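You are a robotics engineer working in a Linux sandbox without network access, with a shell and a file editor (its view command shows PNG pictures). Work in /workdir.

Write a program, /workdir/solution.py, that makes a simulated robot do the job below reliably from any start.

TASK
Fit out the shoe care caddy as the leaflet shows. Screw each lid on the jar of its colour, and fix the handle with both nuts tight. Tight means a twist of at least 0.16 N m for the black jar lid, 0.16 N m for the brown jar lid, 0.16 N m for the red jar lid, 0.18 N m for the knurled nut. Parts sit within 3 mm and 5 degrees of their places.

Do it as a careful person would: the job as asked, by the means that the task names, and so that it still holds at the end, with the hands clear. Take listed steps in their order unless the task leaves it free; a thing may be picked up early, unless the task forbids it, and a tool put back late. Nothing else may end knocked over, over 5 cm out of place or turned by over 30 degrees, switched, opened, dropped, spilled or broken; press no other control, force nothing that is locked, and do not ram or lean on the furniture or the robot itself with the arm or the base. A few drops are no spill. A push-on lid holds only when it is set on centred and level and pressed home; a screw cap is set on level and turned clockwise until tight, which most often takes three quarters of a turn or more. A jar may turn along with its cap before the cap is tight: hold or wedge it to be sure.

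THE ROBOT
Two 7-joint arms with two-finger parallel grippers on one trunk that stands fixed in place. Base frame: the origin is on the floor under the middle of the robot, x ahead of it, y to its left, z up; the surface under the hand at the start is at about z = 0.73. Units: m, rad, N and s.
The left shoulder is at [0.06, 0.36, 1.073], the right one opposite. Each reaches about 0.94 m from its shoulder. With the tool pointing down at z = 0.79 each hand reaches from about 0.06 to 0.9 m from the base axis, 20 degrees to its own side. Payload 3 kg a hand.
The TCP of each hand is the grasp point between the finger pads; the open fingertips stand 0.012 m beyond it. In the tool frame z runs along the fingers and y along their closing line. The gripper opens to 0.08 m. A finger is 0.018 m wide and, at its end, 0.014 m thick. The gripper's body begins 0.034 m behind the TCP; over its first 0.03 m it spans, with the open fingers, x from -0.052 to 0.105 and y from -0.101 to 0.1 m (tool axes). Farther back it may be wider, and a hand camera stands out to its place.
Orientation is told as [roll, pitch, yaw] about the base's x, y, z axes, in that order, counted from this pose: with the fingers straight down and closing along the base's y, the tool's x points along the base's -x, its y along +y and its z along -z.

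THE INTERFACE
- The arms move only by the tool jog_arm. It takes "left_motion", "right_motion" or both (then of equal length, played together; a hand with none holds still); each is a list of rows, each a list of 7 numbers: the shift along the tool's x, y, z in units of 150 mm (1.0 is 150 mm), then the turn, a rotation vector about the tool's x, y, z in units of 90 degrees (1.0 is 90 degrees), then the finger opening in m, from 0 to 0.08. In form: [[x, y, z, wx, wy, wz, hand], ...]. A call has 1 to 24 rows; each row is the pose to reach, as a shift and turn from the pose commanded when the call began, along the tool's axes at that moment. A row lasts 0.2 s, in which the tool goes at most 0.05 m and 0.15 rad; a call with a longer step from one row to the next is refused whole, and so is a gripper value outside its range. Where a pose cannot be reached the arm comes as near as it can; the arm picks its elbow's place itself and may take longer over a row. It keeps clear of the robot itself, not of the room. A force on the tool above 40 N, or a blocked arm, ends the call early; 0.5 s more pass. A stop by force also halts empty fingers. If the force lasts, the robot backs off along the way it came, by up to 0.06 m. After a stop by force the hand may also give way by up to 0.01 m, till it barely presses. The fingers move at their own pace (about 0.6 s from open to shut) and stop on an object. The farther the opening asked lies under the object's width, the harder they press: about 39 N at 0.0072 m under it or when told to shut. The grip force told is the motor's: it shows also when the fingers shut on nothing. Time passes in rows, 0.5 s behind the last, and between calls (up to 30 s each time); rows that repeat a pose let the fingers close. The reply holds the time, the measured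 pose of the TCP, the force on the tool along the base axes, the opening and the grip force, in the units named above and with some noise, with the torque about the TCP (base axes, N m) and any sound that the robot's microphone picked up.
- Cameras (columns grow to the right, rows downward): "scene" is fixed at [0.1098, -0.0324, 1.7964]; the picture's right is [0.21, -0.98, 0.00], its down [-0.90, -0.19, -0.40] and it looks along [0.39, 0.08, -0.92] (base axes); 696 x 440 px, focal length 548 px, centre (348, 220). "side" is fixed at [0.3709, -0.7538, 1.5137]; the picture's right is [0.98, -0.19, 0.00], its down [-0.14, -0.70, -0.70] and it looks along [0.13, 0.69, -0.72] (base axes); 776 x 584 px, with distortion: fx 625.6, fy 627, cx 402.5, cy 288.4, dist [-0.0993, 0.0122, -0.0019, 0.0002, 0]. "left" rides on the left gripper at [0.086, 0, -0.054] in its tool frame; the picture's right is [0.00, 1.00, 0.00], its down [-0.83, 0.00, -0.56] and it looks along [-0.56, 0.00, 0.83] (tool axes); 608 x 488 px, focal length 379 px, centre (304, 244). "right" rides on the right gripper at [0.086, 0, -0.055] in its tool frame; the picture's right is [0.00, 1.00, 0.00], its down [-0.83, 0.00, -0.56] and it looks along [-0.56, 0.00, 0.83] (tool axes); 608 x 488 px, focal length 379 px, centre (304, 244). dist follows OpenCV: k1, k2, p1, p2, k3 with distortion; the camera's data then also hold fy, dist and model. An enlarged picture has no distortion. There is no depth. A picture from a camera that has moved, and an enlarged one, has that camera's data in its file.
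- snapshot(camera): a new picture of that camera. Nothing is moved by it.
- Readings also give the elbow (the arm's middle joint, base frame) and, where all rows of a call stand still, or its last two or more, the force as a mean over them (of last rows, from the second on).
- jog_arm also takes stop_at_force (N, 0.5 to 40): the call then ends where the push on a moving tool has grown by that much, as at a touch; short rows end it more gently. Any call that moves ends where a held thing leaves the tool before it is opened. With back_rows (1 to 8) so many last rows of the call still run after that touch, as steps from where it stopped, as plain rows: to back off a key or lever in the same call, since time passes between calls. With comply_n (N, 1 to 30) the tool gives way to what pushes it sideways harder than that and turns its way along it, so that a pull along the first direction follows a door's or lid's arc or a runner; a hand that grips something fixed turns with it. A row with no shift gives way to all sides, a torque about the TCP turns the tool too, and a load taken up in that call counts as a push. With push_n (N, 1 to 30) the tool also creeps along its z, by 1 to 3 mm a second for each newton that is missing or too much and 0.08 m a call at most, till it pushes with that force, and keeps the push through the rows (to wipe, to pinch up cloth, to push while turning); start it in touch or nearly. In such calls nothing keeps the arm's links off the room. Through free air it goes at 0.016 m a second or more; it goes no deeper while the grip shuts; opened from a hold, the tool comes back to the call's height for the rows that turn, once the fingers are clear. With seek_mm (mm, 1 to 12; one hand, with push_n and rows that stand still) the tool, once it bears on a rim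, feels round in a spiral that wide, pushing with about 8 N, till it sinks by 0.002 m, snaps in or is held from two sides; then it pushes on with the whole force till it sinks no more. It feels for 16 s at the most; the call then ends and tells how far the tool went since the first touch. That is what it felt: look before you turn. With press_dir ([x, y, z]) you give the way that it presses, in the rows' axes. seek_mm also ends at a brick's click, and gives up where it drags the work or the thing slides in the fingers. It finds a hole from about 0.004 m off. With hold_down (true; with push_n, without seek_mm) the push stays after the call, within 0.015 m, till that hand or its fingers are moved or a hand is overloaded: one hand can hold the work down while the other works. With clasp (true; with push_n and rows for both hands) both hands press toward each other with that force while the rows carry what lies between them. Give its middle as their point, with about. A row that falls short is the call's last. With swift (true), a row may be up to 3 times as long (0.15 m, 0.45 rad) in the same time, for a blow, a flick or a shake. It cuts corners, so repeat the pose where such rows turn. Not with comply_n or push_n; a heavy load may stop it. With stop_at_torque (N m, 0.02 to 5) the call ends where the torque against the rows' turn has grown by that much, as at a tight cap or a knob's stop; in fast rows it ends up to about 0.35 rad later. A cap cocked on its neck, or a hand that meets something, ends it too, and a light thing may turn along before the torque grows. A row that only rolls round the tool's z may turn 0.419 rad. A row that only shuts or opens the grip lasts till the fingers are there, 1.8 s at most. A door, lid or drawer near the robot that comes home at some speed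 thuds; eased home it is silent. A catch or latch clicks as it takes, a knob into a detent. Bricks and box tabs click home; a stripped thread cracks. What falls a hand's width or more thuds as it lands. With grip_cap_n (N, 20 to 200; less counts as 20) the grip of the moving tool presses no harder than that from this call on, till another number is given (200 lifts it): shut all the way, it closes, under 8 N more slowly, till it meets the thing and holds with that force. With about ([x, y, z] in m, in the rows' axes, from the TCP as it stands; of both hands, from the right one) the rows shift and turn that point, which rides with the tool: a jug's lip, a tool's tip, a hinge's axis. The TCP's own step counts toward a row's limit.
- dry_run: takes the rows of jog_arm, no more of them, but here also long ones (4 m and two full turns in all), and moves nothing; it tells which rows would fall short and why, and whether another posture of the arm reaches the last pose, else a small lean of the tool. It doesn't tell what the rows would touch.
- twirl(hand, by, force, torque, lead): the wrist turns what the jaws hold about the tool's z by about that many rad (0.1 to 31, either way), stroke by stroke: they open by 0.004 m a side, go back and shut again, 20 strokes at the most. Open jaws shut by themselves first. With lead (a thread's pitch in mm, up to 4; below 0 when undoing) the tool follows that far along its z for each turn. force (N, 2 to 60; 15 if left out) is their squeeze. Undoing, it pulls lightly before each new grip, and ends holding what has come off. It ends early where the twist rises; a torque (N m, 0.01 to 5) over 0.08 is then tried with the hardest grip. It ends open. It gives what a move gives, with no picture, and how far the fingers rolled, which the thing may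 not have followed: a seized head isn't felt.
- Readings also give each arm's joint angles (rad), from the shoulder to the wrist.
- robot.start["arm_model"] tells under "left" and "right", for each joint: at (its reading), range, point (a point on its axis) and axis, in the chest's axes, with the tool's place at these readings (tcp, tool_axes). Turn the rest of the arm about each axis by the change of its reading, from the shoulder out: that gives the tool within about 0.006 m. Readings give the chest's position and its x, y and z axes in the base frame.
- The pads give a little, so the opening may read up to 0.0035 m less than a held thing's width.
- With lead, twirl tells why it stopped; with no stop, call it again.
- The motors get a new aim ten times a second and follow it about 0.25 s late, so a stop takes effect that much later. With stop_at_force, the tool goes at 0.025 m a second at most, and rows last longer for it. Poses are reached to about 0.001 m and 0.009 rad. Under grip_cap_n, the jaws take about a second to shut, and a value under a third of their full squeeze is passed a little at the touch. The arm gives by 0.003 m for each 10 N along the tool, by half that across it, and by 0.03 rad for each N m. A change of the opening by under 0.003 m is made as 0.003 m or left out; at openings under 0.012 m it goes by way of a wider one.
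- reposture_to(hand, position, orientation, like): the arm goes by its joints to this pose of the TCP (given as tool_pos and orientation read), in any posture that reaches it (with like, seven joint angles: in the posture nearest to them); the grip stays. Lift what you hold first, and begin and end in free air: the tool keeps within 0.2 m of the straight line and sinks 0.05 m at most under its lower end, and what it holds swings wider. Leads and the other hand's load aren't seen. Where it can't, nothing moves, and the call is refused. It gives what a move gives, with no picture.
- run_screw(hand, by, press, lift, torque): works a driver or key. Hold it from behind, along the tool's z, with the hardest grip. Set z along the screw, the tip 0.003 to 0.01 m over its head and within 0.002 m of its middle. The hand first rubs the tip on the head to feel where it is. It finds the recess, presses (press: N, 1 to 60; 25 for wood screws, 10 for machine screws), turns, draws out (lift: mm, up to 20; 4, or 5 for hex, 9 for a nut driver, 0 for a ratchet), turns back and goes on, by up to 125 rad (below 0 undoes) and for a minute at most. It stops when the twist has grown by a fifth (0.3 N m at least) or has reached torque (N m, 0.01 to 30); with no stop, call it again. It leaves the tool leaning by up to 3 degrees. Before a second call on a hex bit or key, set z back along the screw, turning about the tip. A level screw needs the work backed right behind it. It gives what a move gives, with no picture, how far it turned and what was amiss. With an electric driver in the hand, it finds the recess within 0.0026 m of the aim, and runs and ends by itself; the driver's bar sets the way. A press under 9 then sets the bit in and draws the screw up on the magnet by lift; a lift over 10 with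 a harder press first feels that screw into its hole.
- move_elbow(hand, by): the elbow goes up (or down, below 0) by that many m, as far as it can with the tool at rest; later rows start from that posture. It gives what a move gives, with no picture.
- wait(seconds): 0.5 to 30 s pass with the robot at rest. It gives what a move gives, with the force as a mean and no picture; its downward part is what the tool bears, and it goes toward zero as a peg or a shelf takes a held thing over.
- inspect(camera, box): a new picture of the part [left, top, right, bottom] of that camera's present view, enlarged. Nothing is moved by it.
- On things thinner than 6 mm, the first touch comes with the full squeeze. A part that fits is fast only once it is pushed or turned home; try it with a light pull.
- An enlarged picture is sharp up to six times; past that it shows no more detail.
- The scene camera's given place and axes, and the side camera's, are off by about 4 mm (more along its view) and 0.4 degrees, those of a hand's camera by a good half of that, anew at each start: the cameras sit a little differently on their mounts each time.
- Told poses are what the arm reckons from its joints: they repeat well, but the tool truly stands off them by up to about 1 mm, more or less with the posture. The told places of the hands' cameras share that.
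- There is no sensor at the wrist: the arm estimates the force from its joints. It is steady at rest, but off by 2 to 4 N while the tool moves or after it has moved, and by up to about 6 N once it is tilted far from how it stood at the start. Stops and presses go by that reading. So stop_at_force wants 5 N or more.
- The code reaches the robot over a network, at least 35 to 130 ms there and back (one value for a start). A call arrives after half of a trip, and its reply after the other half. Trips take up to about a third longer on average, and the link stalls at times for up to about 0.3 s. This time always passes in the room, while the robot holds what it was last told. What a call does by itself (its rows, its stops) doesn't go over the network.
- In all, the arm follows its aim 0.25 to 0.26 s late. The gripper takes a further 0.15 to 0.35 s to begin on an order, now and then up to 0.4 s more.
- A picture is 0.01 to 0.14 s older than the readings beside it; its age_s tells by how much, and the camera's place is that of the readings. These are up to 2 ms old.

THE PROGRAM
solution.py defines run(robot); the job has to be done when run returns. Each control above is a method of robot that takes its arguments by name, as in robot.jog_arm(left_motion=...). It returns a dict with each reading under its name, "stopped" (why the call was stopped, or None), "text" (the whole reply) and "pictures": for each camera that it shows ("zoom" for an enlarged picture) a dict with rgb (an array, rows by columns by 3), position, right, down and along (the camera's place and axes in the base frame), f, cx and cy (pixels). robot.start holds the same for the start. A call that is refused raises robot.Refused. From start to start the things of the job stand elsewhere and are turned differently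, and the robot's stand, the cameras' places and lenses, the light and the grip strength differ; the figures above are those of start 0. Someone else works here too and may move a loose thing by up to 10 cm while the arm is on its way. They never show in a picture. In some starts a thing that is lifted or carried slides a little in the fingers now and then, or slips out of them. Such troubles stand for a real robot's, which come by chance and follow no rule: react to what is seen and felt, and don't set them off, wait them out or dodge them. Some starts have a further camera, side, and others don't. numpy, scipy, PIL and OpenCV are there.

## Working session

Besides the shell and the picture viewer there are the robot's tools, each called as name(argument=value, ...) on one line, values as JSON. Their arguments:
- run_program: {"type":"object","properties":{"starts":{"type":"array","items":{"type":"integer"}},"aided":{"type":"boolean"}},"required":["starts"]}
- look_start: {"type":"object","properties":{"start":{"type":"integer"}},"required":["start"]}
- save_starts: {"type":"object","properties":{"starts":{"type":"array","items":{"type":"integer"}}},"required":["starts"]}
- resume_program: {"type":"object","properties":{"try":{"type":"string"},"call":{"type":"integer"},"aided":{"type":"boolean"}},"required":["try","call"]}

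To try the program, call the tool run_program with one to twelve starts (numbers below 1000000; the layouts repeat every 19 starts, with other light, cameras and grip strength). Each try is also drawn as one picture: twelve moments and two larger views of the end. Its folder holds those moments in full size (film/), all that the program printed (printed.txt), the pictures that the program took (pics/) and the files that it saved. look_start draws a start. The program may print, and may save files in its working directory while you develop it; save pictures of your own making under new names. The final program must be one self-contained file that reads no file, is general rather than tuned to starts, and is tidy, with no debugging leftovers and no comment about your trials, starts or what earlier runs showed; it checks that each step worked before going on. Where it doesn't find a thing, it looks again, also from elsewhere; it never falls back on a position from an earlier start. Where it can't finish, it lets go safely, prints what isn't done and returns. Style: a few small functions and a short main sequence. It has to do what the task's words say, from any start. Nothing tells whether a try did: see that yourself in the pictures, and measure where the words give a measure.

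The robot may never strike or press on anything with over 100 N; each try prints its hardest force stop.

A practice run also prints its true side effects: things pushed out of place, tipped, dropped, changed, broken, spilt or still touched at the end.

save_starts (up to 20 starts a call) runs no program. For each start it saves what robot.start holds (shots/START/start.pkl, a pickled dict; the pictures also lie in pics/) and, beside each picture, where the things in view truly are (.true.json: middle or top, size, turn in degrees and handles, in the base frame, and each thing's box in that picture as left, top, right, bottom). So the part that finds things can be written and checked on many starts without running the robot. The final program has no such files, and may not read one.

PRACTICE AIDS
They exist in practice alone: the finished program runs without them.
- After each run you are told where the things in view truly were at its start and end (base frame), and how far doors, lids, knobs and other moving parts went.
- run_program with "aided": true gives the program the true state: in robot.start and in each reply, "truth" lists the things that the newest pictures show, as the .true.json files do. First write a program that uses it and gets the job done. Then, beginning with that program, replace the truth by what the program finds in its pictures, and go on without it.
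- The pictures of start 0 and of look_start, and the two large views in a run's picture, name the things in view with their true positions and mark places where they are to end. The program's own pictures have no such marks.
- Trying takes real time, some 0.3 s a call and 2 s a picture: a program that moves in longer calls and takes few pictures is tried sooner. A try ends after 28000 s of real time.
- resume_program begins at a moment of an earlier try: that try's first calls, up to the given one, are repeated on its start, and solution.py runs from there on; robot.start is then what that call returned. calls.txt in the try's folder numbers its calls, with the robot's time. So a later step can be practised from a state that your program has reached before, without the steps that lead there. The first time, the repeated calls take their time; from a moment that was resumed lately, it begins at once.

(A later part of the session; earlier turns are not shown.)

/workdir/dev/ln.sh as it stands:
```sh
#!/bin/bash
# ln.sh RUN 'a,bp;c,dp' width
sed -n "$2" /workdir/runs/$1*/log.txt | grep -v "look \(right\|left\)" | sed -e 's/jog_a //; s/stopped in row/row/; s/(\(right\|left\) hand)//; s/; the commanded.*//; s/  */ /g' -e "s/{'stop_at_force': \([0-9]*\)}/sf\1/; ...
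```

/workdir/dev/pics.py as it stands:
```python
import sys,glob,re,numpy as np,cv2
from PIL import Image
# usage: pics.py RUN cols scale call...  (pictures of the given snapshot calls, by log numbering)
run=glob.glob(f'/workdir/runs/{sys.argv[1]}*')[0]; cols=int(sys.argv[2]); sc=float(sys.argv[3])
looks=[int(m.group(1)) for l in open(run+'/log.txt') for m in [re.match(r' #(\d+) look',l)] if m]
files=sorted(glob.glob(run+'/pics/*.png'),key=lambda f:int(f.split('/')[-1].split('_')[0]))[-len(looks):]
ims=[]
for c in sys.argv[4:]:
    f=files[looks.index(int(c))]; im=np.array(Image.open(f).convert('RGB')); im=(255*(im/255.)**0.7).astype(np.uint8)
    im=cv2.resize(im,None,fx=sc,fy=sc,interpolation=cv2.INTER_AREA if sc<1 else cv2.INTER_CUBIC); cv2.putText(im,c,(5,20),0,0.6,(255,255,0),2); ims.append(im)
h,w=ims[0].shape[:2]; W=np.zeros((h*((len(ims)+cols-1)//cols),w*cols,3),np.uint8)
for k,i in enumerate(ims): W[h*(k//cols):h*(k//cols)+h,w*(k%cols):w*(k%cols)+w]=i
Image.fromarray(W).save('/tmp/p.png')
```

run_program(starts=[109,110,111,112,113,114,115,116])

```text
start 109: the program ran to its end; ended at 1763 s after 834 calls; force stops 0; side effects: none; picture: runs/039_start109/film.png
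truly, at the start (base frame, m): long divider middle [0.441, -0.009, 0.763], turned -90.0 degrees; short divider middle [0.473, -0.214, 0.763], turned -90.0 degrees; short divider middle [0.473, -0.256, 0.763], turned -90.0 degrees; short divider middle [0.473, -0.298, 0.763], turned -90.0 degrees; black cream jar middle [0.654, 0.38, 0.766], turned 26.0 degrees; black cream dauber middle [0.388, -0.234, 0.789], turned -90.0 degrees; brown cream jar middle [0.559, 0.302, 0.766], turned 82.0 degrees; brown cream dauber middle [0.388, -0.289, 0.789], turned -90.0 degrees; red cream jar middle [0.477, 0.302, 0.766], turned 2.0 degrees; red cream dauber middle [0.388, -0.344, 0.789], turned -90.0 degrees; dauber block middle [0.558, -0.254, 0.763], turned -90.0 degrees; shine sponge middle [0.727, -0.163, 0.754], turned -64.0 degrees; horsehair brush middle [0.688, -0.309, 0.762], turned 36.0 degrees; caddy handle middle [0.385, -0.009, 0.748], turned -90.0 degrees; black jar lid middle [0.685, 0.187, 0.745], turned -102.0 degrees; brown jar lid middle [0.601, 0.224, 0.748], turned 17.0 degrees
truly, at the end (base frame, m): long divider middle [0.57, -0.005, 0.771], turned -91.0 degrees; short divider middle [0.537, -0.004, 0.771], turned -91.0 degrees; short divider middle [0.539, 0.065, 0.771], turned -91.0 degrees; short divider middle [0.536, -0.073, 0.771], turned -91.0 degrees; black cream jar middle [0.538, 0.098, 0.774], turned -171.0 degrees; black cream dauber middle [0.604, 0.113, 0.809], turned -72.0 degrees; brown cream jar middle [0.538, 0.029, 0.774], turned -125.0 degrees; brown cream dauber middle [0.603, 0.08, 0.809], turned -65.0 degrees; red cream jar middle [0.537, -0.039, 0.774], turned 73.0 degrees; red cream dauber middle [0.603, 0.047, 0.809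], turned -55.0 degrees; dauber block middle [0.603, 0.08, 0.771], turned -91.0 degrees; shine sponge middle [0.536, -0.108, 0.773], turned -92.0 degrees; horsehair brush middle [0.602, -0.058, 0.771], turned 89.0 degrees; caddy handle middle [0.567, -0.005, 0.866], turned -91.0 degrees; black jar lid middle [0.538, 0.098, 0.795], turned -134.0 degrees; brown jar lid middle [0.538, 0.029, 0.795], turned 58.0 degrees
1684s; long divider: 0.2/0.3 | short divider: 1.0/0.3 | short divider: 0.4/0.5 | short divider: 0.3/0.3 | black jar: 2.3/0.0 | brown jar: 0.9/0.0 | red jar: 0.3/0.0 | black lid: 0.5/0.0 | brown lid: 0.3/0.0 | red lid: 1.0/0.0 | nudge [-0.5  3.3  0.2] [ 0.1 -0.1  0.4] | sponge: 0.6/0.3 | brush: 0.6/0.5 | dauber block: 0.7/0.2 | black dauber: 0.2/0.0 | brown dauber: 0.8/0.0 | red dauber: 1.1/0.0 | handle: 0.9/0.2 | the nut is not where it should be | nut: 0.8/0.0 | nut: 0.7/0.0

start 110: the program ran to its end; ended at 1854 s after 862 calls; force stops 0; side effects: none; picture: runs/039_start110/film.png
truly, at the start (base frame, m): long divider middle [0.341, 0.041, 0.763], turned -90.0 degrees; short divider middle [0.373, -0.164, 0.763], turned -90.0 degrees; short divider middle [0.373, -0.206, 0.763], turned -90.0 degrees; short divider middle [0.373, -0.248, 0.763], turned -90.0 degrees; black cream jar middle [0.522, 0.448, 0.761], turned 63.0 degrees; black cream dauber middle [0.288, -0.184, 0.789], turned -90.0 degrees; brown cream jar middle [0.438, 0.386, 0.766], turned -90.0 degrees; brown cream dauber middle [0.288, -0.239, 0.789], turned -90.0 degrees; red cream jar middle [0.31, 0.424, 0.766], turned 172.0 degrees; red cream dauber middle [0.288, -0.294, 0.789], turned -90.0 degrees; dauber block middle [0.458, -0.204, 0.763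], turned -90.0 degrees; shine sponge middle [0.614, 0.066, 0.754], turned -76.0 degrees; horsehair brush middle [0.473, -0.311, 0.763], turned 0.0 degrees; caddy handle middle [0.285, 0.041, 0.748], turned -90.0 degrees; black jar lid middle [0.528, 0.286, 0.748], turned -90.0 degrees; brown jar lid middle [0.44, 0.304, 0.748], turned -27.0 degrees
truly, at the end (base frame, m): long divider middle [0.474, 0.044, 0.771], turned -91.0 degrees; short divider middle [0.441, 0.114, 0.771], turned -90.0 degrees; short divider middle [0.441, 0.045, 0.771], turned -90.0 degrees; short divider middle [0.44, -0.024, 0.771], turned -90.0 degrees; black cream jar middle [0.442, 0.147, 0.774], turned -159.0 degrees; black cream dauber middle [0.508, 0.162, 0.809], turned -47.0 degrees; brown cream jar middle [0.442, 0.079, 0.774], turned 83.0 degrees; brown cream dauber middle [0.507, 0.128, 0.809], turned -42.0 degrees; red cream jar middle [0.441, 0.01, 0.774], turned -72.0 degrees; red cream dauber middle [0.507, 0.096, 0.809], turned -56.0 degrees; dauber block middle [0.507, 0.129, 0.771], turned -90.0 degrees; shine sponge middle [0.44, -0.059, 0.773], turned -180.0 degrees; horsehair brush middle [0.506, -0.008, 0.771], turned 89.0 degrees; caddy handle middle [0.472, 0.044, 0.866], turned -90.0 degrees; black jar lid middle [0.442, 0.147, 0.794], turned -128.0 degrees; brown jar lid middle [0.442, 0.079, 0.795], turned 6.0 degrees
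1789s; long divider: 0.6/0.2 | short divider: 1.4/0.2 | short divider: 1.5/0.3 | short divider: 1.3/0.1 | black jar: 1.1/0.0 | brown jar: 0.7/0.0 | red jar: 0.8/0.1 | black lid: 0.3/0.0 | brown lid: 0.8/0.0 | red lid: 0.7/0.0 | nudge [ 0.  -3.5  0.1] [0.  0.1 0.4] | sponge: 1.2/0.7 | brush: 1.2/0.2 | dauber block: 0.4/0.4 | black dauber: 1.1/0.0 | brown dauber: 0.6/0.0 | red dauber: 1.9/0.0 | handle: 1.3/0.1 | nut: 0.8/0.0 | nut: 0.5/0.0

start 111: the program ran to its end; ended at 1927 s after 912 calls; force stops 0; side effects: none; picture: runs/039_start111/film.png
truly, at the start (base frame, m): long divider middle [0.491, -0.009, 0.763], turned -90.0 degrees; short divider middle [0.523, -0.214, 0.763], turned -90.0 degrees; short divider middle [0.523, -0.256, 0.763], turned -90.0 degrees; short divider middle [0.523, -0.298, 0.763], turned -90.0 degrees; black cream jar middle [0.711, 0.394, 0.762], turned -22.0 degrees; black cream dauber middle [0.438, -0.234, 0.789], turned -90.0 degrees; brown cream jar middle [0.597, 0.364, 0.766], turned 69.0 degrees; brown cream dauber middle [0.438, -0.289, 0.789], turned -90.0 degrees; red cream jar middle [0.498, 0.336, 0.766], turned -90.0 degrees; red cream dauber middle [0.438, -0.344, 0.789], turned -90.0 degrees; dauber block middle [0.608, -0.254, 0.763], turned -90.0 degrees; shine sponge middle [0.776, -0.254, 0.754], turned 57.0 degrees; horsehair brush middle [0.634, -0.361, 0.763], turned -171.0 degrees; caddy handle middle [0.435, -0.009, 0.748], turned -90.0 degrees; black jar lid middle [0.678, 0.236, 0.748], turned -90.0 degrees; brown jar lid middle [0.579, 0.222, 0.748], turned 162.0 degrees
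truly, at the end (base frame, m): long divider middle [0.619, -0.008, 0.771], turned -90.0 degrees; short divider middle [0.586, -0.008, 0.771], turned -89.0 degrees; short divider middle [0.586, 0.061, 0.771], turned -90.0 degrees; short divider middle [0.586, -0.077, 0.771], turned -90.0 degrees; black cream jar middle [0.586, 0.095, 0.774], turned -149.0 degrees; black cream dauber middle [0.65, 0.11, 0.809], turned -55.0 degrees; brown cream jar middle [0.587, 0.027, 0.774], turned -173.0 degrees; brown cream dauber middle [0.651, 0.077, 0.809], turned -60.0 degrees; red cream jar middle [0.587, -0.043, 0.774], turned -1.0 degrees; red cream dauber middle [0.652, 0.044, 0.809], turned -55.0 degrees; dauber block middle [0.651, 0.078, 0.771], turned -89.0 degrees; shine sponge middle [0.587, -0.111, 0.773], turned 90.0 degrees; horsehair brush middle [0.652, -0.06, 0.771], turned -90.0 degrees; caddy handle middle [0.616, -0.008, 0.866], turned -90.0 degrees; black jar lid middle [0.586, 0.095, 0.795], turned -40.0 degrees; brown jar lid middle [0.587, 0.027, 0.795], turned 125.0 degrees
1817s; long divider: 0.3/0.2 | short divider: 1.2/0.6 | short divider: 1.0/0.7 | short divider: 0.9/0.1 | the black jar is not where it should be | black jar: 0.5/0.0 | brown jar: 0.7/0.0 | red jar: 0.8/0.1 | black lid: 0.5/0.0 | brown lid: 0.9/0.0 | red lid: 0.4/0.0 | nudge [-0.1  2.9 -0.2] [ 0.1 -0.1 -0.1] | sponge: 0.7/0.4 | brush: 0.9/0.2 | dauber block: 0.7/0.2 | black dauber: 0.4/0.0 | brown dauber: 1.5/0.0 | red dauber: 1.1/0.0 | handle: 1.2/0.2 | the nut did not get there: stopped in row 11 (left hand): the held thing left the tool; th | nut: 1.2/0.0 | nut: 0.9/0.0

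start 112: the program ran to its end; ended at 1798 s after 849 calls; force stops 0; side effects: none; picture: runs/039_start112/film.png
truly, at the start (base frame, m): long divider middle [0.491, -0.009, 0.763], turned -90.0 degrees; short divider middle [0.523, -0.214, 0.763], turned -90.0 degrees; short divider middle [0.523, -0.256, 0.763], turned -90.0 degrees; short divider middle [0.523, -0.298, 0.763], turned -90.0 degrees; black cream jar middle [0.721, 0.339, 0.766], turned -145.0 degrees; black cream dauber middle [0.438, -0.234, 0.789], turned -90.0 degrees; brown cream jar middle [0.591, 0.358, 0.766], turned -154.0 degrees; brown cream dauber middle [0.438, -0.289, 0.789], turned -90.0 degrees; red cream jar middle [0.49, 0.365, 0.766], turned -156.0 degrees; red cream dauber middle [0.438, -0.344, 0.789], turned -90.0 degrees; dauber block middle [0.608, -0.254, 0.763], turned -90.0 degrees; shine sponge middle [0.764, -0.191, 0.754], turned 39.0 degrees; horsehair brush middle [0.623, -0.361, 0.763], turned 0.0 degrees; caddy handle middle [0.435, -0.009, 0.748], turned -90.0 degrees; black jar lid middle [0.704, 0.235, 0.748], turned -157.0 degrees; brown jar lid middle [0.585, 0.221, 0.748], turned -15.0 degrees
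truly, at the end (base frame, m): long divider middle [0.624, -0.008, 0.771], turned -88.0 degrees; short divider middle [0.594, -0.078, 0.771], turned -88.0 degrees; short divider middle [0.589, 0.06, 0.771], turned -88.0 degrees; short divider middle [0.591, -0.009, 0.771], turned -88.0 degrees; black cream jar middle [0.589, 0.095, 0.774], turned 55.0 degrees; black cream dauber middle [0.653, 0.111, 0.809], turned -55.0 degrees; brown cream jar middle [0.589, 0.025, 0.774], turned -33.0 degrees; brown cream dauber middle [0.653, 0.078, 0.809], turned -58.0 degrees; red cream jar middle [0.591, -0.043, 0.774], turned -73.0 degrees; red cream dauber middle [0.654, 0.045, 0.809], turned -59.0 degrees; dauber block middle [0.654, 0.078, 0.771], turned -89.0 degrees; shine sponge middle [0.594, -0.113, 0.773], turned 92.0 degrees; horsehair brush middle [0.658, -0.06, 0.771], turned 92.0 degrees; caddy handle middle [0.621, -0.008, 0.866], turned -88.0 degrees; black jar lid middle [0.589, 0.095, 0.795], turned -112.0 degrees; brown jar lid middle [0.589, 0.025, 0.795], turned 7.0 degrees
1631s; long divider: 0.5/0.2 | short divider: 1.6/0.3 | short divider: 1.7/0.2 | short divider: 1.4/0.2 | black jar: 1.3/0.0 | brown jar: 1.2/0.1 | red jar: 1.0/0.0 | black lid: 1.0/0.0 | the brown lid did not get there: stopped in row 5 (left hand): the held thing left the too | brown lid: 1.5/1.5 | red lid: 0.6/0.0 | the sponge is not where it should be | nudge [ 3.9  2.3 -0.1] [-0.1 -0.4 -0.2] | sponge: 1.3/0.0 | brush: 0.5/0.1 | dauber block: 0.8/0.6 | black dauber: 0.9/0.0 | brown dauber: 1.2/0.0 | red dauber: 0.8/0.0 | handle: 1.9/0.1 | the nut is not where it should be | nut: 0.5/0.0 | nut: 0.9/0.0

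start 113: the program ran to its end; ended at 2188 s after 1073 calls; force stops 0; side effects: none; picture: runs/039_start113/film.png
truly, at the start (base frame, m): long divider middle [0.541, -0.059, 0.763], turned -90.0 degrees; short divider middle [0.573, -0.264, 0.763], turned -90.0 degrees; short divider middle [0.573, -0.306, 0.763], turned -90.0 degrees; short divider middle [0.573, -0.348, 0.763], turned -90.0 degrees; black cream jar middle [0.714, 0.311, 0.766], turned 160.0 degrees; black cream dauber middle [0.488, -0.284, 0.789], turned -90.0 degrees; brown cream jar middle [0.638, 0.286, 0.766], turned -90.0 degrees; brown cream dauber middle [0.488, -0.339, 0.789], turned -90.0 degrees; red cream jar middle [0.555, 0.263, 0.766], turned -176.0 degrees; red cream dauber middle [0.488, -0.394, 0.789], turned -90.0 degrees; dauber block middle [0.752, -0.425, 0.763], turned 84.0 degrees; shine sponge middle [0.791, -0.277, 0.761], turned -166.0 degrees; horsehair brush middle [0.601, -0.413, 0.763], turned -8.0 degrees; caddy handle middle [0.485, -0.059, 0.748], turned -90.0 degrees; black jar lid middle [0.779, 0.217, 0.746], turned -95.0 degrees; brown jar lid middle [0.641, 0.151, 0.748], turned 164.0 degrees
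truly, at the end (base frame, m): long divider middle [0.668, -0.056, 0.771], turned -89.0 degrees; short divider middle [0.635, -0.056, 0.771], turned -89.0 degrees; short divider middle [0.634, 0.013, 0.771], turned -89.0 degrees; short divider middle [0.636, -0.125, 0.771], turned -89.0 degrees; black cream jar middle [0.634, 0.047, 0.774], turned 101.0 degrees; black cream dauber middle [0.698, 0.065, 0.809], turned -65.0 degrees; brown cream jar middle [0.635, -0.021, 0.774], turned 89.0 degrees; brown cream dauber middle [0.698, 0.032, 0.809], turned -60.0 degrees; red cream jar middle [0.635, -0.091, 0.774], turned 49.0 degrees; red cream dauber middle [0.699, -0.001, 0.809], turned -50.0 degrees; dauber block middle [0.698, 0.031, 0.771], turned 91.0 degrees; shine sponge middle [0.637, -0.158, 0.773], turned 92.0 degrees; horsehair brush middle [0.701, -0.107, 0.771], turned -89.0 degrees; caddy handle middle [0.666, -0.056, 0.866], turned -89.0 degrees; black jar lid middle [0.634, 0.047, 0.795], turned 100.0 degrees; brown jar lid middle [0.635, -0.021, 0.795], turned -175.0 degrees
2079s; long divider: 0.5/0.2 | short divider: 1.2/0.3 | short divider: 1.5/0.0 | short divider: 1.6/0.2 | black jar: 0.6/0.0 | brown jar: 0.6/0.0 | red jar: 0.3/0.0 | black lid: 0.9/0.0 | brown lid: 0.5/0.0 | red lid: 0.8/0.0 | nudge [-0.1 -4.3  0.1] [-0.1  0.1 -0.5] | nudge [-0.7 -2.3  0.4] [ 0.1 -0.  -0.9] | sponge: 1.6/1.2 | brush: 0.7/0.1 | dauber block: 0.6/0.2 | black dauber: 0.7/0.0 | brown dauber: 1.0/0.0 | red dauber: 1.4/0.0 | handle: 0.7/0.1 | nut: 0.9/0.0 | the nut is not where it should be | nut: 1.0/0.0

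start 114: the program ran to its end; ended at 2453 s after 1108 calls; force stops 0; side effects: none; picture: runs/039_start114/film.png
truly, at the start (base frame, m): long divider middle [0.441, -0.009, 0.763], turned -90.0 degrees; short divider middle [0.473, -0.214, 0.763], turned -90.0 degrees; short divider middle [0.473, -0.256, 0.763], turned -90.0 degrees; short divider middle [0.473, -0.298, 0.763], turned -90.0 degrees; black cream jar middle [0.621, 0.393, 0.763], turned 10.0 degrees; black cream dauber middle [0.388, -0.234, 0.789], turned -90.0 degrees; brown cream jar middle [0.527, 0.347, 0.766], turned -124.0 degrees; brown cream dauber middle [0.388, -0.289, 0.789], turned -90.0 degrees; red cream jar middle [0.375, 0.398, 0.762], turned -29.0 degrees; red cream dauber middle [0.388, -0.344, 0.789], turned -90.0 degrees; dauber block middle [0.558, -0.254, 0.763], turned -90.0 degrees; shine sponge middle [0.724, -0.301, 0.754], turned 131.0 degrees; horsehair brush middle [0.591, -0.391, 0.763], turned -175.0 degrees; caddy handle middle [0.385, -0.009, 0.748], turned -90.0 degrees; black jar lid middle [0.655, 0.239, 0.748], turned -113.0 degrees; brown jar lid middle [0.538, 0.236, 0.748], turned -90.0 degrees
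truly, at the end (base frame, m): long divider middle [0.571, -0.004, 0.771], turned -91.0 degrees; short divider middle [0.54, 0.065, 0.771], turned 88.0 degrees; short divider middle [0.539, -0.004, 0.771], turned -91.0 degrees; short divider middle [0.537, -0.073, 0.771], turned -91.0 degrees; black cream jar middle [0.54, 0.099, 0.774], turned -169.0 degrees; black cream dauber middle [0.607, 0.114, 0.809], turned -78.0 degrees; brown cream jar middle [0.539, 0.03, 0.774], turned 58.0 degrees; brown cream dauber middle [0.606, 0.08, 0.809], turned -106.0 degrees; red cream jar middle [0.537, -0.038, 0.774], turned -80.0 degrees; red cream dauber middle [0.604, 0.047, 0.809], turned -52.0 degrees; dauber block middle [0.606, 0.08, 0.771], turned -92.0 degrees; shine sponge middle [0.536, -0.108, 0.773], turned 178.0 degrees; horsehair brush middle [0.603, -0.058, 0.771], turned -92.0 degrees; caddy handle middle [0.569, -0.005, 0.866], turned -92.0 degrees; black jar lid middle [0.54, 0.099, 0.795], turned -110.0 degrees; brown jar lid middle [0.539, 0.03, 0.795], turned -57.0 degrees
2227s; the long divider did not get there: stopped in row 4 (right hand): the held thing left the | long divider: 0.3/0.2 | the short divider did not get there: stopped in row 4 (right hand): the held thing left th | the short divider did not get there: stopped in row 24 (right hand): the held thing left t | short divider: 1.1/0.5 | short divider: 1.1/0.2 | short divider: 0.3/0.4 | black jar: 0.3/0.0 | brown jar: 1.0/0.0 | red jar: 0.9/0.0 | black lid: 0.4/0.0 | brown lid: 0.7/0.0 | red lid: 0.7/0.0 | nudge [-0.6  3.9  0.2] [ 0.1 -0.2 -0.2] | sponge: 1.4/0.5 | brush: 0.4/0.1 | dauber block: 0.3/0.3 | black dauber: 1.0/0.0 | the brown dauber is not where it should be | brown dauber: 1.8/0.0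 | red dauber: 0.6/0.0 | nudge [-2.9 -1.6  0.2] [-0.1 -0.2  2.9] | sponge: 0.6/0.8 | handle: 0.7/0.2 | the nut is not where it should be | nut: 1.0/0.0 | nut: 1.1/0.0

start 115: the program ran to its end; ended at 2019 s after 965 calls; force stops 0; side effects: none; picture: runs/039_start115/film.png
truly, at the start (base frame, m): long divider middle [0.441, -0.059, 0.763], turned -90.0 degrees; short divider middle [0.473, -0.264, 0.763], turned -90.0 degrees; short divider middle [0.473, -0.306, 0.763], turned -90.0 degrees; short divider middle [0.473, -0.348, 0.763], turned -90.0 degrees; black cream jar middle [0.63, 0.348, 0.761], turned -96.0 degrees; black cream dauber middle [0.388, -0.284, 0.789], turned -90.0 degrees; brown cream jar middle [0.538, 0.286, 0.766], turned -90.0 degrees; brown cream dauber middle [0.388, -0.339, 0.789], turned -90.0 degrees; red cream jar middle [0.436, 0.271, 0.766], turned -80.0 degrees; red cream dauber middle [0.388, -0.394, 0.789], turned -90.0 degrees; dauber block middle [0.558, -0.304, 0.763], turned -90.0 degrees; shine sponge middle [0.701, -0.067, 0.76], turned 63.0 degrees; horsehair brush middle [0.573, -0.411, 0.763], turned 0.0 degrees; caddy handle middle [0.385, -0.059, 0.748], turned -90.0 degrees; black jar lid middle [0.667, 0.205, 0.748], turned -173.0 degrees; brown jar lid middle [0.528, 0.159, 0.748], turned -105.0 degrees
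truly, at the end (base frame, m): long divider middle [0.559, -0.064, 0.771], turned -93.0 degrees; short divider middle [0.522, -0.13, 0.771], turned -93.0 degrees; short divider middle [0.531, 0.007, 0.771], turned -93.0 degrees; short divider middle [0.527, -0.061, 0.771], turned -93.0 degrees; black cream jar middle [0.532, 0.042, 0.774], turned 31.0 degrees; black cream dauber middle [0.599, 0.052, 0.809], turned -62.0 degrees; brown cream jar middle [0.527, -0.027, 0.774], turned 13.0 degrees; brown cream dauber middle [0.597, 0.019, 0.809], turned -61.0 degrees; red cream jar middle [0.524, -0.096, 0.774], turned -23.0 degrees; red cream dauber middle [0.594, -0.014, 0.809], turned -51.0 degrees; dauber block middle [0.596, 0.019, 0.771], turned -93.0 degrees; shine sponge middle [0.52, -0.164, 0.773], turned -2.0 degrees; horsehair brush middle [0.59, -0.118, 0.771], turned -93.0 degrees; caddy handle middle [0.557, -0.064, 0.866], turned -93.0 degrees; black jar lid middle [0.532, 0.042, 0.795], turned 134.0 degrees; brown jar lid middle [0.527, -0.027, 0.795], turned -127.0 degrees
1960s; long divider: 0.7/0.1 | short divider: 1.3/0.6 | short divider: 1.3/0.3 | short divider: 1.4/0.4 | black jar: 0.6/0.0 | brown jar: 0.2/0.0 | red jar: 0.8/0.0 | black lid: 1.1/0.0 | brown lid: 1.6/0.0 | red lid: 0.7/0.0 | sponge: 1.3/0.1 | the caddy is not where it was | brush: 1.1/0.3 | dauber block: 0.5/0.1 | black dauber: 0.8/0.0 | brown dauber: 0.8/0.0 | red dauber: 1.1/0.0 | handle: 0.5/0.3 | nut: 0.5/0.0 | the nut did not get there: stopped in row 9 (right hand): the held thing left the tool; th | nut: 0.7/0.0

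start 116: the program ran to its end; ended at 3665 s after 1657 calls; force stops 0; side effects: caddy dauber black on the floor; picture: runs/039_start116/film.png
truly, at the start (base frame, m): long divider middle [0.391, 0.041, 0.763], turned -90.0 degrees; short divider middle [0.423, -0.164, 0.763], turned -90.0 degrees; short divider middle [0.423, -0.206, 0.763], turned -90.0 degrees; short divider middle [0.423, -0.248, 0.763], turned -90.0 degrees; black cream jar middle [0.649, 0.39, 0.76], turned -2.0 degrees; black cream dauber middle [0.338, -0.184, 0.789], turned -90.0 degrees; brown cream jar middle [0.476, 0.407, 0.766], turned -166.0 degrees; brown cream dauber middle [0.338, -0.239, 0.789], turned -90.0 degrees; red cream jar middle [0.379, 0.365, 0.766], turned -4.0 degrees; red cream dauber middle [0.338, -0.294, 0.789], turned -90.0 degrees; dauber block middle [0.592, -0.16, 0.763], turned -170.0 degrees; shine sponge middle [0.677, -0.058, 0.754], turned 63.0 degrees; horsehair brush middle [0.573, -0.299, 0.763], turned 127.0 degrees; caddy handle middle [0.335, 0.041, 0.748], turned -90.0 degrees; black jar lid middle [0.626, 0.274, 0.747], turned -95.0 degrees; brown jar lid middle [0.515, 0.263, 0.748], turned -172.0 degrees
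truly, at the end (base frame, m): long divider middle [0.522, 0.041, 0.771], turned -90.0 degrees; short divider middle [0.489, 0.11, 0.771], turned -90.0 degrees; short divider middle [0.488, 0.041, 0.771], turned -90.0 degrees; short divider middle [0.488, -0.028, 0.771], turned -90.0 degrees; black cream jar middle [0.489, 0.145, 0.774], turned 125.0 degrees; black cream dauber middle [0.223, -0.393, 0.01], turned -171.0 degrees; brown cream jar middle [0.489, 0.075, 0.774], turned 7.0 degrees; brown cream dauber middle [0.338, -0.239, 0.789], turned -90.0 degrees; red cream jar middle [0.488, 0.007, 0.774], turned 64.0 degrees; red cream dauber middle [0.338, -0.294, 0.789], turned -90.0 degrees; dauber block middle [0.556, 0.124, 0.771], turned -91.0 degrees; shine sponge middle [0.489, -0.063, 0.773], turned 90.0 degrees; horsehair brush middle [0.554, -0.012, 0.771], turned 90.0 degrees; caddy handle middle [0.335, 0.041, 0.748], turned -90.0 degrees; black jar lid middle [0.489, 0.145, 0.795], turned -151.0 degrees; brown jar lid middle [0.489, 0.075, 0.795], turned -120.0 degrees
3601s; long divider: 0.5/0.1 | short divider: 1.6/0.2 | short divider: 1.7/0.2 | short divider: 1.4/0.2 | black jar: 0.9/0.0 | brown jar: 0.6/0.0 | red jar: 0.6/0.0 | black lid: 0.6/0.0 | brown lid: 0.4/0.0 | red lid: 0.5/0.0 | the sponge is not where it should be | nudge [1.2 1.9 0.3] [0.  0.1 0.2] | sponge: 0.6/0.1 | brush: 0.4/0.4 | dauber block: 1.0/0.2 | the black dauber sits badly in the fingers | the black dauber is not where it should be | the black dauber is not to be seen | the fingers met something on their way to the black dauber | the black dauber is not where it should be | the black dauber is not to be seen | Stopping: the black dauber could not be fitted. Not done: black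 dauber, brown dauber, red
```

```bash
cd /workdir; grep -n "STATE\|^##" runs/039_start116/log.txt | tail -14; n=$(grep -n "STATE .* black dauber" runs/039_start116/log.txt | head -1 | cut -d: -f1); dev/ln.sh 039_start116 "$n,$((n+110))p" 190
```

```text
871:## nudge [1.2 1.9 0.3] [0.  0.1 0.2]
892:## sponge: 0.6 mm and 0.1 degrees off its place
893:STATE 580 brush
930:## brush: 0.4 mm and 0.4 degrees off its place
931:STATE 604 dauber block
968:## dauber block: 1.0 mm and 0.2 degrees off its place
969:STATE 628 black dauber
1010:## the black dauber sits badly in the fingers
1169:## the black dauber is not where it should be
1422:## the black dauber is not to be seen
1719:## the fingers met something on their way to the black dauber
1866:## the black dauber is not where it should be
2171:## the black dauber is not to be seen
2174:## Stopping: the black dauber could not be fitted. Not done: black dauber, brown dauber, red dauber, handle, nut, nut.
STATE 628 black dauber
== black dauber left insert cost=1.8 hold=0.00 w=0.022 take [-180. -224. 84. 4. -8. 1972.] put [ 36. 119. 102. 0. -1. 2618.] 1s
 #629 r t=1053 [553.6 113.2 970. ] [-0. -0.01 1.58] F [1 0 0] op=79.7 
 #630 repos r t=1056 [ 329.6 -660.3 1120.1] [0. 0. 0.] F [1 1 0] op=79.7 
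 #631 r t=1057 [ 330.7 -659.3 1119.8] [-0. -0. 0.] F [0 0 0] op=79.7 
 #632 l t=1058 [ 419.6 340. 1249.3] [0.01 0. 0. ] F [0 1 2] op=36.2 
 #633 repos l t=1063 [ 337.4 -185.7 970.5] [-0. -0.01 1.97] F [-1 0 2] op=36.2 
 #634 l t=1064 [ 338.1 -186.5 945.3] [-0. 0. 1.97] F [-1 0 2] op=36.2 
 #636 l t=1066 [ 337. -184.1 885.9] [-0. -0.01 1.97] F [-1 1 2] op=36.2 
 fit DAUBER n=2 r=6 share=0.70 [ 0.6 -1. 0. 0.1 -0.8 18.8]
 fit DAUBER n=2 r=6 share=0.72 [ 1.2 -1.8 1.5 -1.8 -5.5 -12.3]
 #638 l t=1069 [ 337.9 -185.2 825.3] [-0. -0.01 1.98] F [-3 0 3] op=36.2 sf8 
 #639 l t=1070 [ 338.1 -184.6 825.2] [ 0. -0. 1.99] F [-2 0 2] op=22.4 
 fit DAUBER n=1 r=2 share=0.59 [-0.3 -0. -0.1 -0.7 -0.2 0. ]
 fit DAUBER n=1 r=6 share=0.78 [ -16.9 0.5 -1. -9.1 -185.8 -2.1]
 arch z [58. 58. 67. 72. 72. 72. 64.]
 #641 l t=1076 [544.1 109.5 891. ] [-0.01 0.16 2.53] F [-2 0 2] op=22.4 
 #642 l t=1078 [554.6 158. 891.3] [-0. 0.19 2.61] F [-2 0 2] op=22.4 
 #644 l t=1079 [554.2 158.5 888.9] [-0.01 0.18 2.62] F [-2 0 2] op=22.4 
 fit DAUBER n=1 r=2 share=0.68 [-0. -0.1 -0. 2.1 -0.7 0.4]
 fit DAUBER n=1 r=6 share=0.82 [ 8.4 -0.9 -6.3 11.4 9.9 2.5]
 fit CADDY n=2 r=2 share=0.84 [ 0.5 -0.1 0.9 -0.1 0.2 1.9]
 fit BLOCK n=2 r=4 share=0.91 [ 0. -0.6 0.3 -0.3 0.1 -2.5]
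 #646 l t=1080 [555.3 159. 890.8] [-0.01 0.18 2.61] F [-2 0 2] op=22.4 
 #647 l t=1081 [554.3 157.6 881.6] [0. 0.18 2.62] F [-1 0 2] op=22.4 
 #648 l t=1082 [554.8 158.2 882.9] [-0.01 0.18 2.61] F [0 0 2] op=22.4 
 #649 l t=1083 [554.7 158.3 882.8] [0. 0.19 2.62] F [0 1 1] op=22.4 
 #650 l t=1084 [556.1 159.4 876.4] [0. 0.19 2.62] F [0 0 2] op=22.4 sf10 row 3 : TOUCH
 #651 l t=1102 [557.3 159.4 872.8] [-0. 0.19 2.63] F [-4 0 7] op=21.8 {'push_n': 10, 'seek_mm': 3} 
 #652 l t=1102 [555.6 159.7 872.6] [0. 0.19 2.61] F [0 1 4] op=21.8 
 #653 l t=1104 [555.5 160.1 889. ] [0. 0.19 2.61] F [-1 0 2] op=21.8 
 fit DAUBER n=1 r=2 share=0.47 [ 0.6 0.5 0.1 -1.2 1.3 -0.2]
 fit DAUBER n=1 r=6 share=0.83 [14.6 -0.4 -7.7 3.2 89.8 1. ]
 fit CADDY n=1 r=2 share=0.82 [-0.1 0.1 0.1 -0.3 0.4 -0.1]
 fit BLOCK n=1 r=4 share=0.93 [ 1.8 -2.6 0.1 -0.1 0.1 -21.5]
## the black dauber sits badly in the fingers
 #655 r t=1106 [ 330.6 -659.7 1119.6] [-0. -0. 0.] F [ 1 0 -1] op=79.7 
 #656 l t=1107 [555.5 160. 889. ] [0. 0.19 2.61] F [-1 0 2] op=21.8 
 arch z [73. 73. 73. 73. 68. 58. 58.]
 #657 l t=1113 [ 350.3 -168.5 873.1] [-0. 0.09 2. ] F [-1 0 1] op=21.8 
 #658 l t=1114 [ 335.4 -180.1 873.2] [0. 0.08 1.97] F [0 1 2] op=21.8 
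 #660 l t=1115 [ 335.5 -178.7 858.5] [-0.01 0.08 1.97] F [-1 0 2] op=21.8 
 fit DAUBER n=1 r=2 share=0.80 [ 0. 0. 0. -0.7 0.7 -0.1]
 fit DAUBER n=1 r=6 share=0.81 [ 0.2 0. 0.7 -0.4 11.4 -0.8]
 #662 l t=1117 [ 335.5 -179.1 847.6] [-0.01 0.08 1.97] F [-1 0 3] op=21.8 sf10 row 5 : TOUCH
 #663 l t=1119 [ 335.4 -179.1 847.5] [-0.01 0.09 1.97] F [-1 0 2] op=28.8 heard: thud, thud
 #664 l t=1120 [ 333.2 -175.5 897.3] [-0.01 0.09 1.97] F [-1 -1 1] op=28.8 
 #666 l t=1122 [ 331.2 -169.7 966.8] [-0.01 0.09 1.97] F [0 0 1] op=28.8 
 fit DAUBER n=2 r=6 share=0.41 [ 0.7 -3.2 -0. -0. -0. 5.8]
 fit DAUBER n=2 r=6 share=0.45 [ 0.8 -3.9 -0.2 -10.2 4.8 -2.4]
 #668 l t=1123 [ 331.1 -169.8 970.3] [-0.01 0.09 1.97] F [-1 -1 2] op=80.0 
 #669 repos l t=1128 [ 420.3 340.1 1250.1] [ 0. -0. 0.] F [-1 -1 2] op=80.0 
 #670 l t=1129 [ 420.2 340.1 1249.9] [ 0. -0. 0.] F [-1 -1 2] op=80.0 
 #671 repos r t=1134 [ 320.9 -150.1 970. ] [-0. -0. -1.1] F [0 0 0] op=79.7 
 #672 r t=1134 [ 320.6 -150. 950.3] [-0. -0. -1.1] F [-1 0 0] op=79.7 
 #674 repos r t=1137 [ 393.6 -183.8 969.3] [-0. 0.5 0. ] F [-2 0 -1] op=79.7 
 #675 r t=1138 [ 392.5 -184. 951. ] [ 0. 0.5 -0. ] F [0 0 0] op=79.7 
 #677 repos r t=1140 [ 299.7 -183.8 970.1] [-0. 0. -0.] F [0 0 0] op=79.7 
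 #678 r t=1141 [ 299.8 -183.5 949.9] [ 0. -0. -0.] F [0 1 0] op=79.7 
 #680 repos r t=1144 [ 325. -219.9 970.3] [0. 0. 1.2] F [-1 1 0] op=79.7 
 #681 r t=1145 [ 323.4 -219.3 950.6] [0. 0. 1.2] F [0 0 0] op=79.7 
 #683 repos r t=1147 [ 352.8 -197.1 969.8] [0. 0.1 2.4] F [-1 0 0] op=79.7 
 #684 r t=1148 [ 351.8 -197. 950.1] [-0.01 0.1 2.4 ] F [0 1 0] op=79.7 
 fit CADDY n=5 r=2 share=0.88 [-0. -0. -0.7 3.1 -4.5 -1.7]
 locate black dauber 0.26 [-254. -187. 40.] [-0.02 0.03 1. ] 4s
 spot black dauber guess [-179. -224.] reach 0.11 but ['handle'] -> 0.44 [-190. -227. 25.] [-0.05 -1. -0. ] 24s
 #686 r t=1173 [ 352.2 -197.1 970.4] [-0.01 0.1 2.4 ] F [0 0 0] op=79.7 
 #687 repos r t=1179 [487.1 85.3 975.2] [-0. -0.01 -1.1 ] F [0 0 0] op=79.7 
 #688 r t=1180 [486.4 84.2 974.8] [-0. -0.01 -1.1 ] F [ 0 -1 0] op=79.7 
 #690 repos r t=1183 [564.8 38.5 973.8] [0.01 0.51 0. ] F [ 0 0 -1] op=79.7 
 #691 r t=1184 [564.9 38.5 973.7] [0. 0.51 0. ] F [ 0 0 -1] op=79.7 
 #693 repos r t=1186 [457.7 38.8 974.1] [0. 0. 0.] F [0 0 1] op=79.7 
 #694 r t=1187 [457.5 40.9 974.4] [-0. -0. 0.] F [1 1 1] op=79.7 
 #696 repos r t=1189 [490.2 -10.6 973.6] [-0. -0. 1.2] F [0 1 0] op=79.7 
 #697 r t=1190 [489.7 -10.1 975.2] [-0.01 0.01 1.2 ] F [0 0 0] op=79.7 
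 #699 repos r t=1193 [532.3 17.5 978.8] [-0. 0.1 2.4] F [ 0 -1 1] op=79.7 
 #700 r t=1194 [532.4 17.5 978.7] [-0. 0.1 2.4] F [-1 -1 0] op=79.7 
 #702 repos r t=1199 [ 400.2 -148.4 1050.6] [ 0. 0. -1.11] F [1 1 0] op=79.7 
 #703 r t=1200 [ 399.5 -147.3 1050.5] [ 0. 0. -1.11] F [ 0 1 -1] op=79.7 
 #705 repos r t=1202 [ 424.6 -239.5 1065.1] [-0. 0.25 0. ] F [-1 1 0] op=79.7 
 #706 r t=1203 [ 424. -238.9 1066.3] [-0. 0.25 -0. ] F [0 1 0] op=79.7 
 #708 repos r t=1205 [ 344.5 -239.7 1049.7] [ 0. -0. 0.] F [0 0 0] op=79.7 
 #709 r t=1206 [ 344.5 -239.8 1049.7] [ 0.01 -0. 0. ] F [ 0 0 -1] op=79.7 
 #711 repos r t=1209 [ 409. -334.9 1050.3] [0.01 0. 1.2 ] F [-1 2 1] op=79.7 
 #712 r t=1210 [ 409.6 -335.4 1051.3] [0. 0.01 1.2 ] F [ 0 0 -1] op=79.7 
 #714 repos r t=1212 [ 500.6 -287. 1060.5] [0. 0.1 2.4] F [0 0 1] op=79.7 
 #715 r t=1213 [ 499.2 -287.1 1060.5] [0. 0.1 2.39] F [0 1 0] op=79.7 
```

```bash
cd /workdir; python3 dev/pics.py 039_start116 3 0.85 637 640 643 645 654 661
```

```text
(no output)
```

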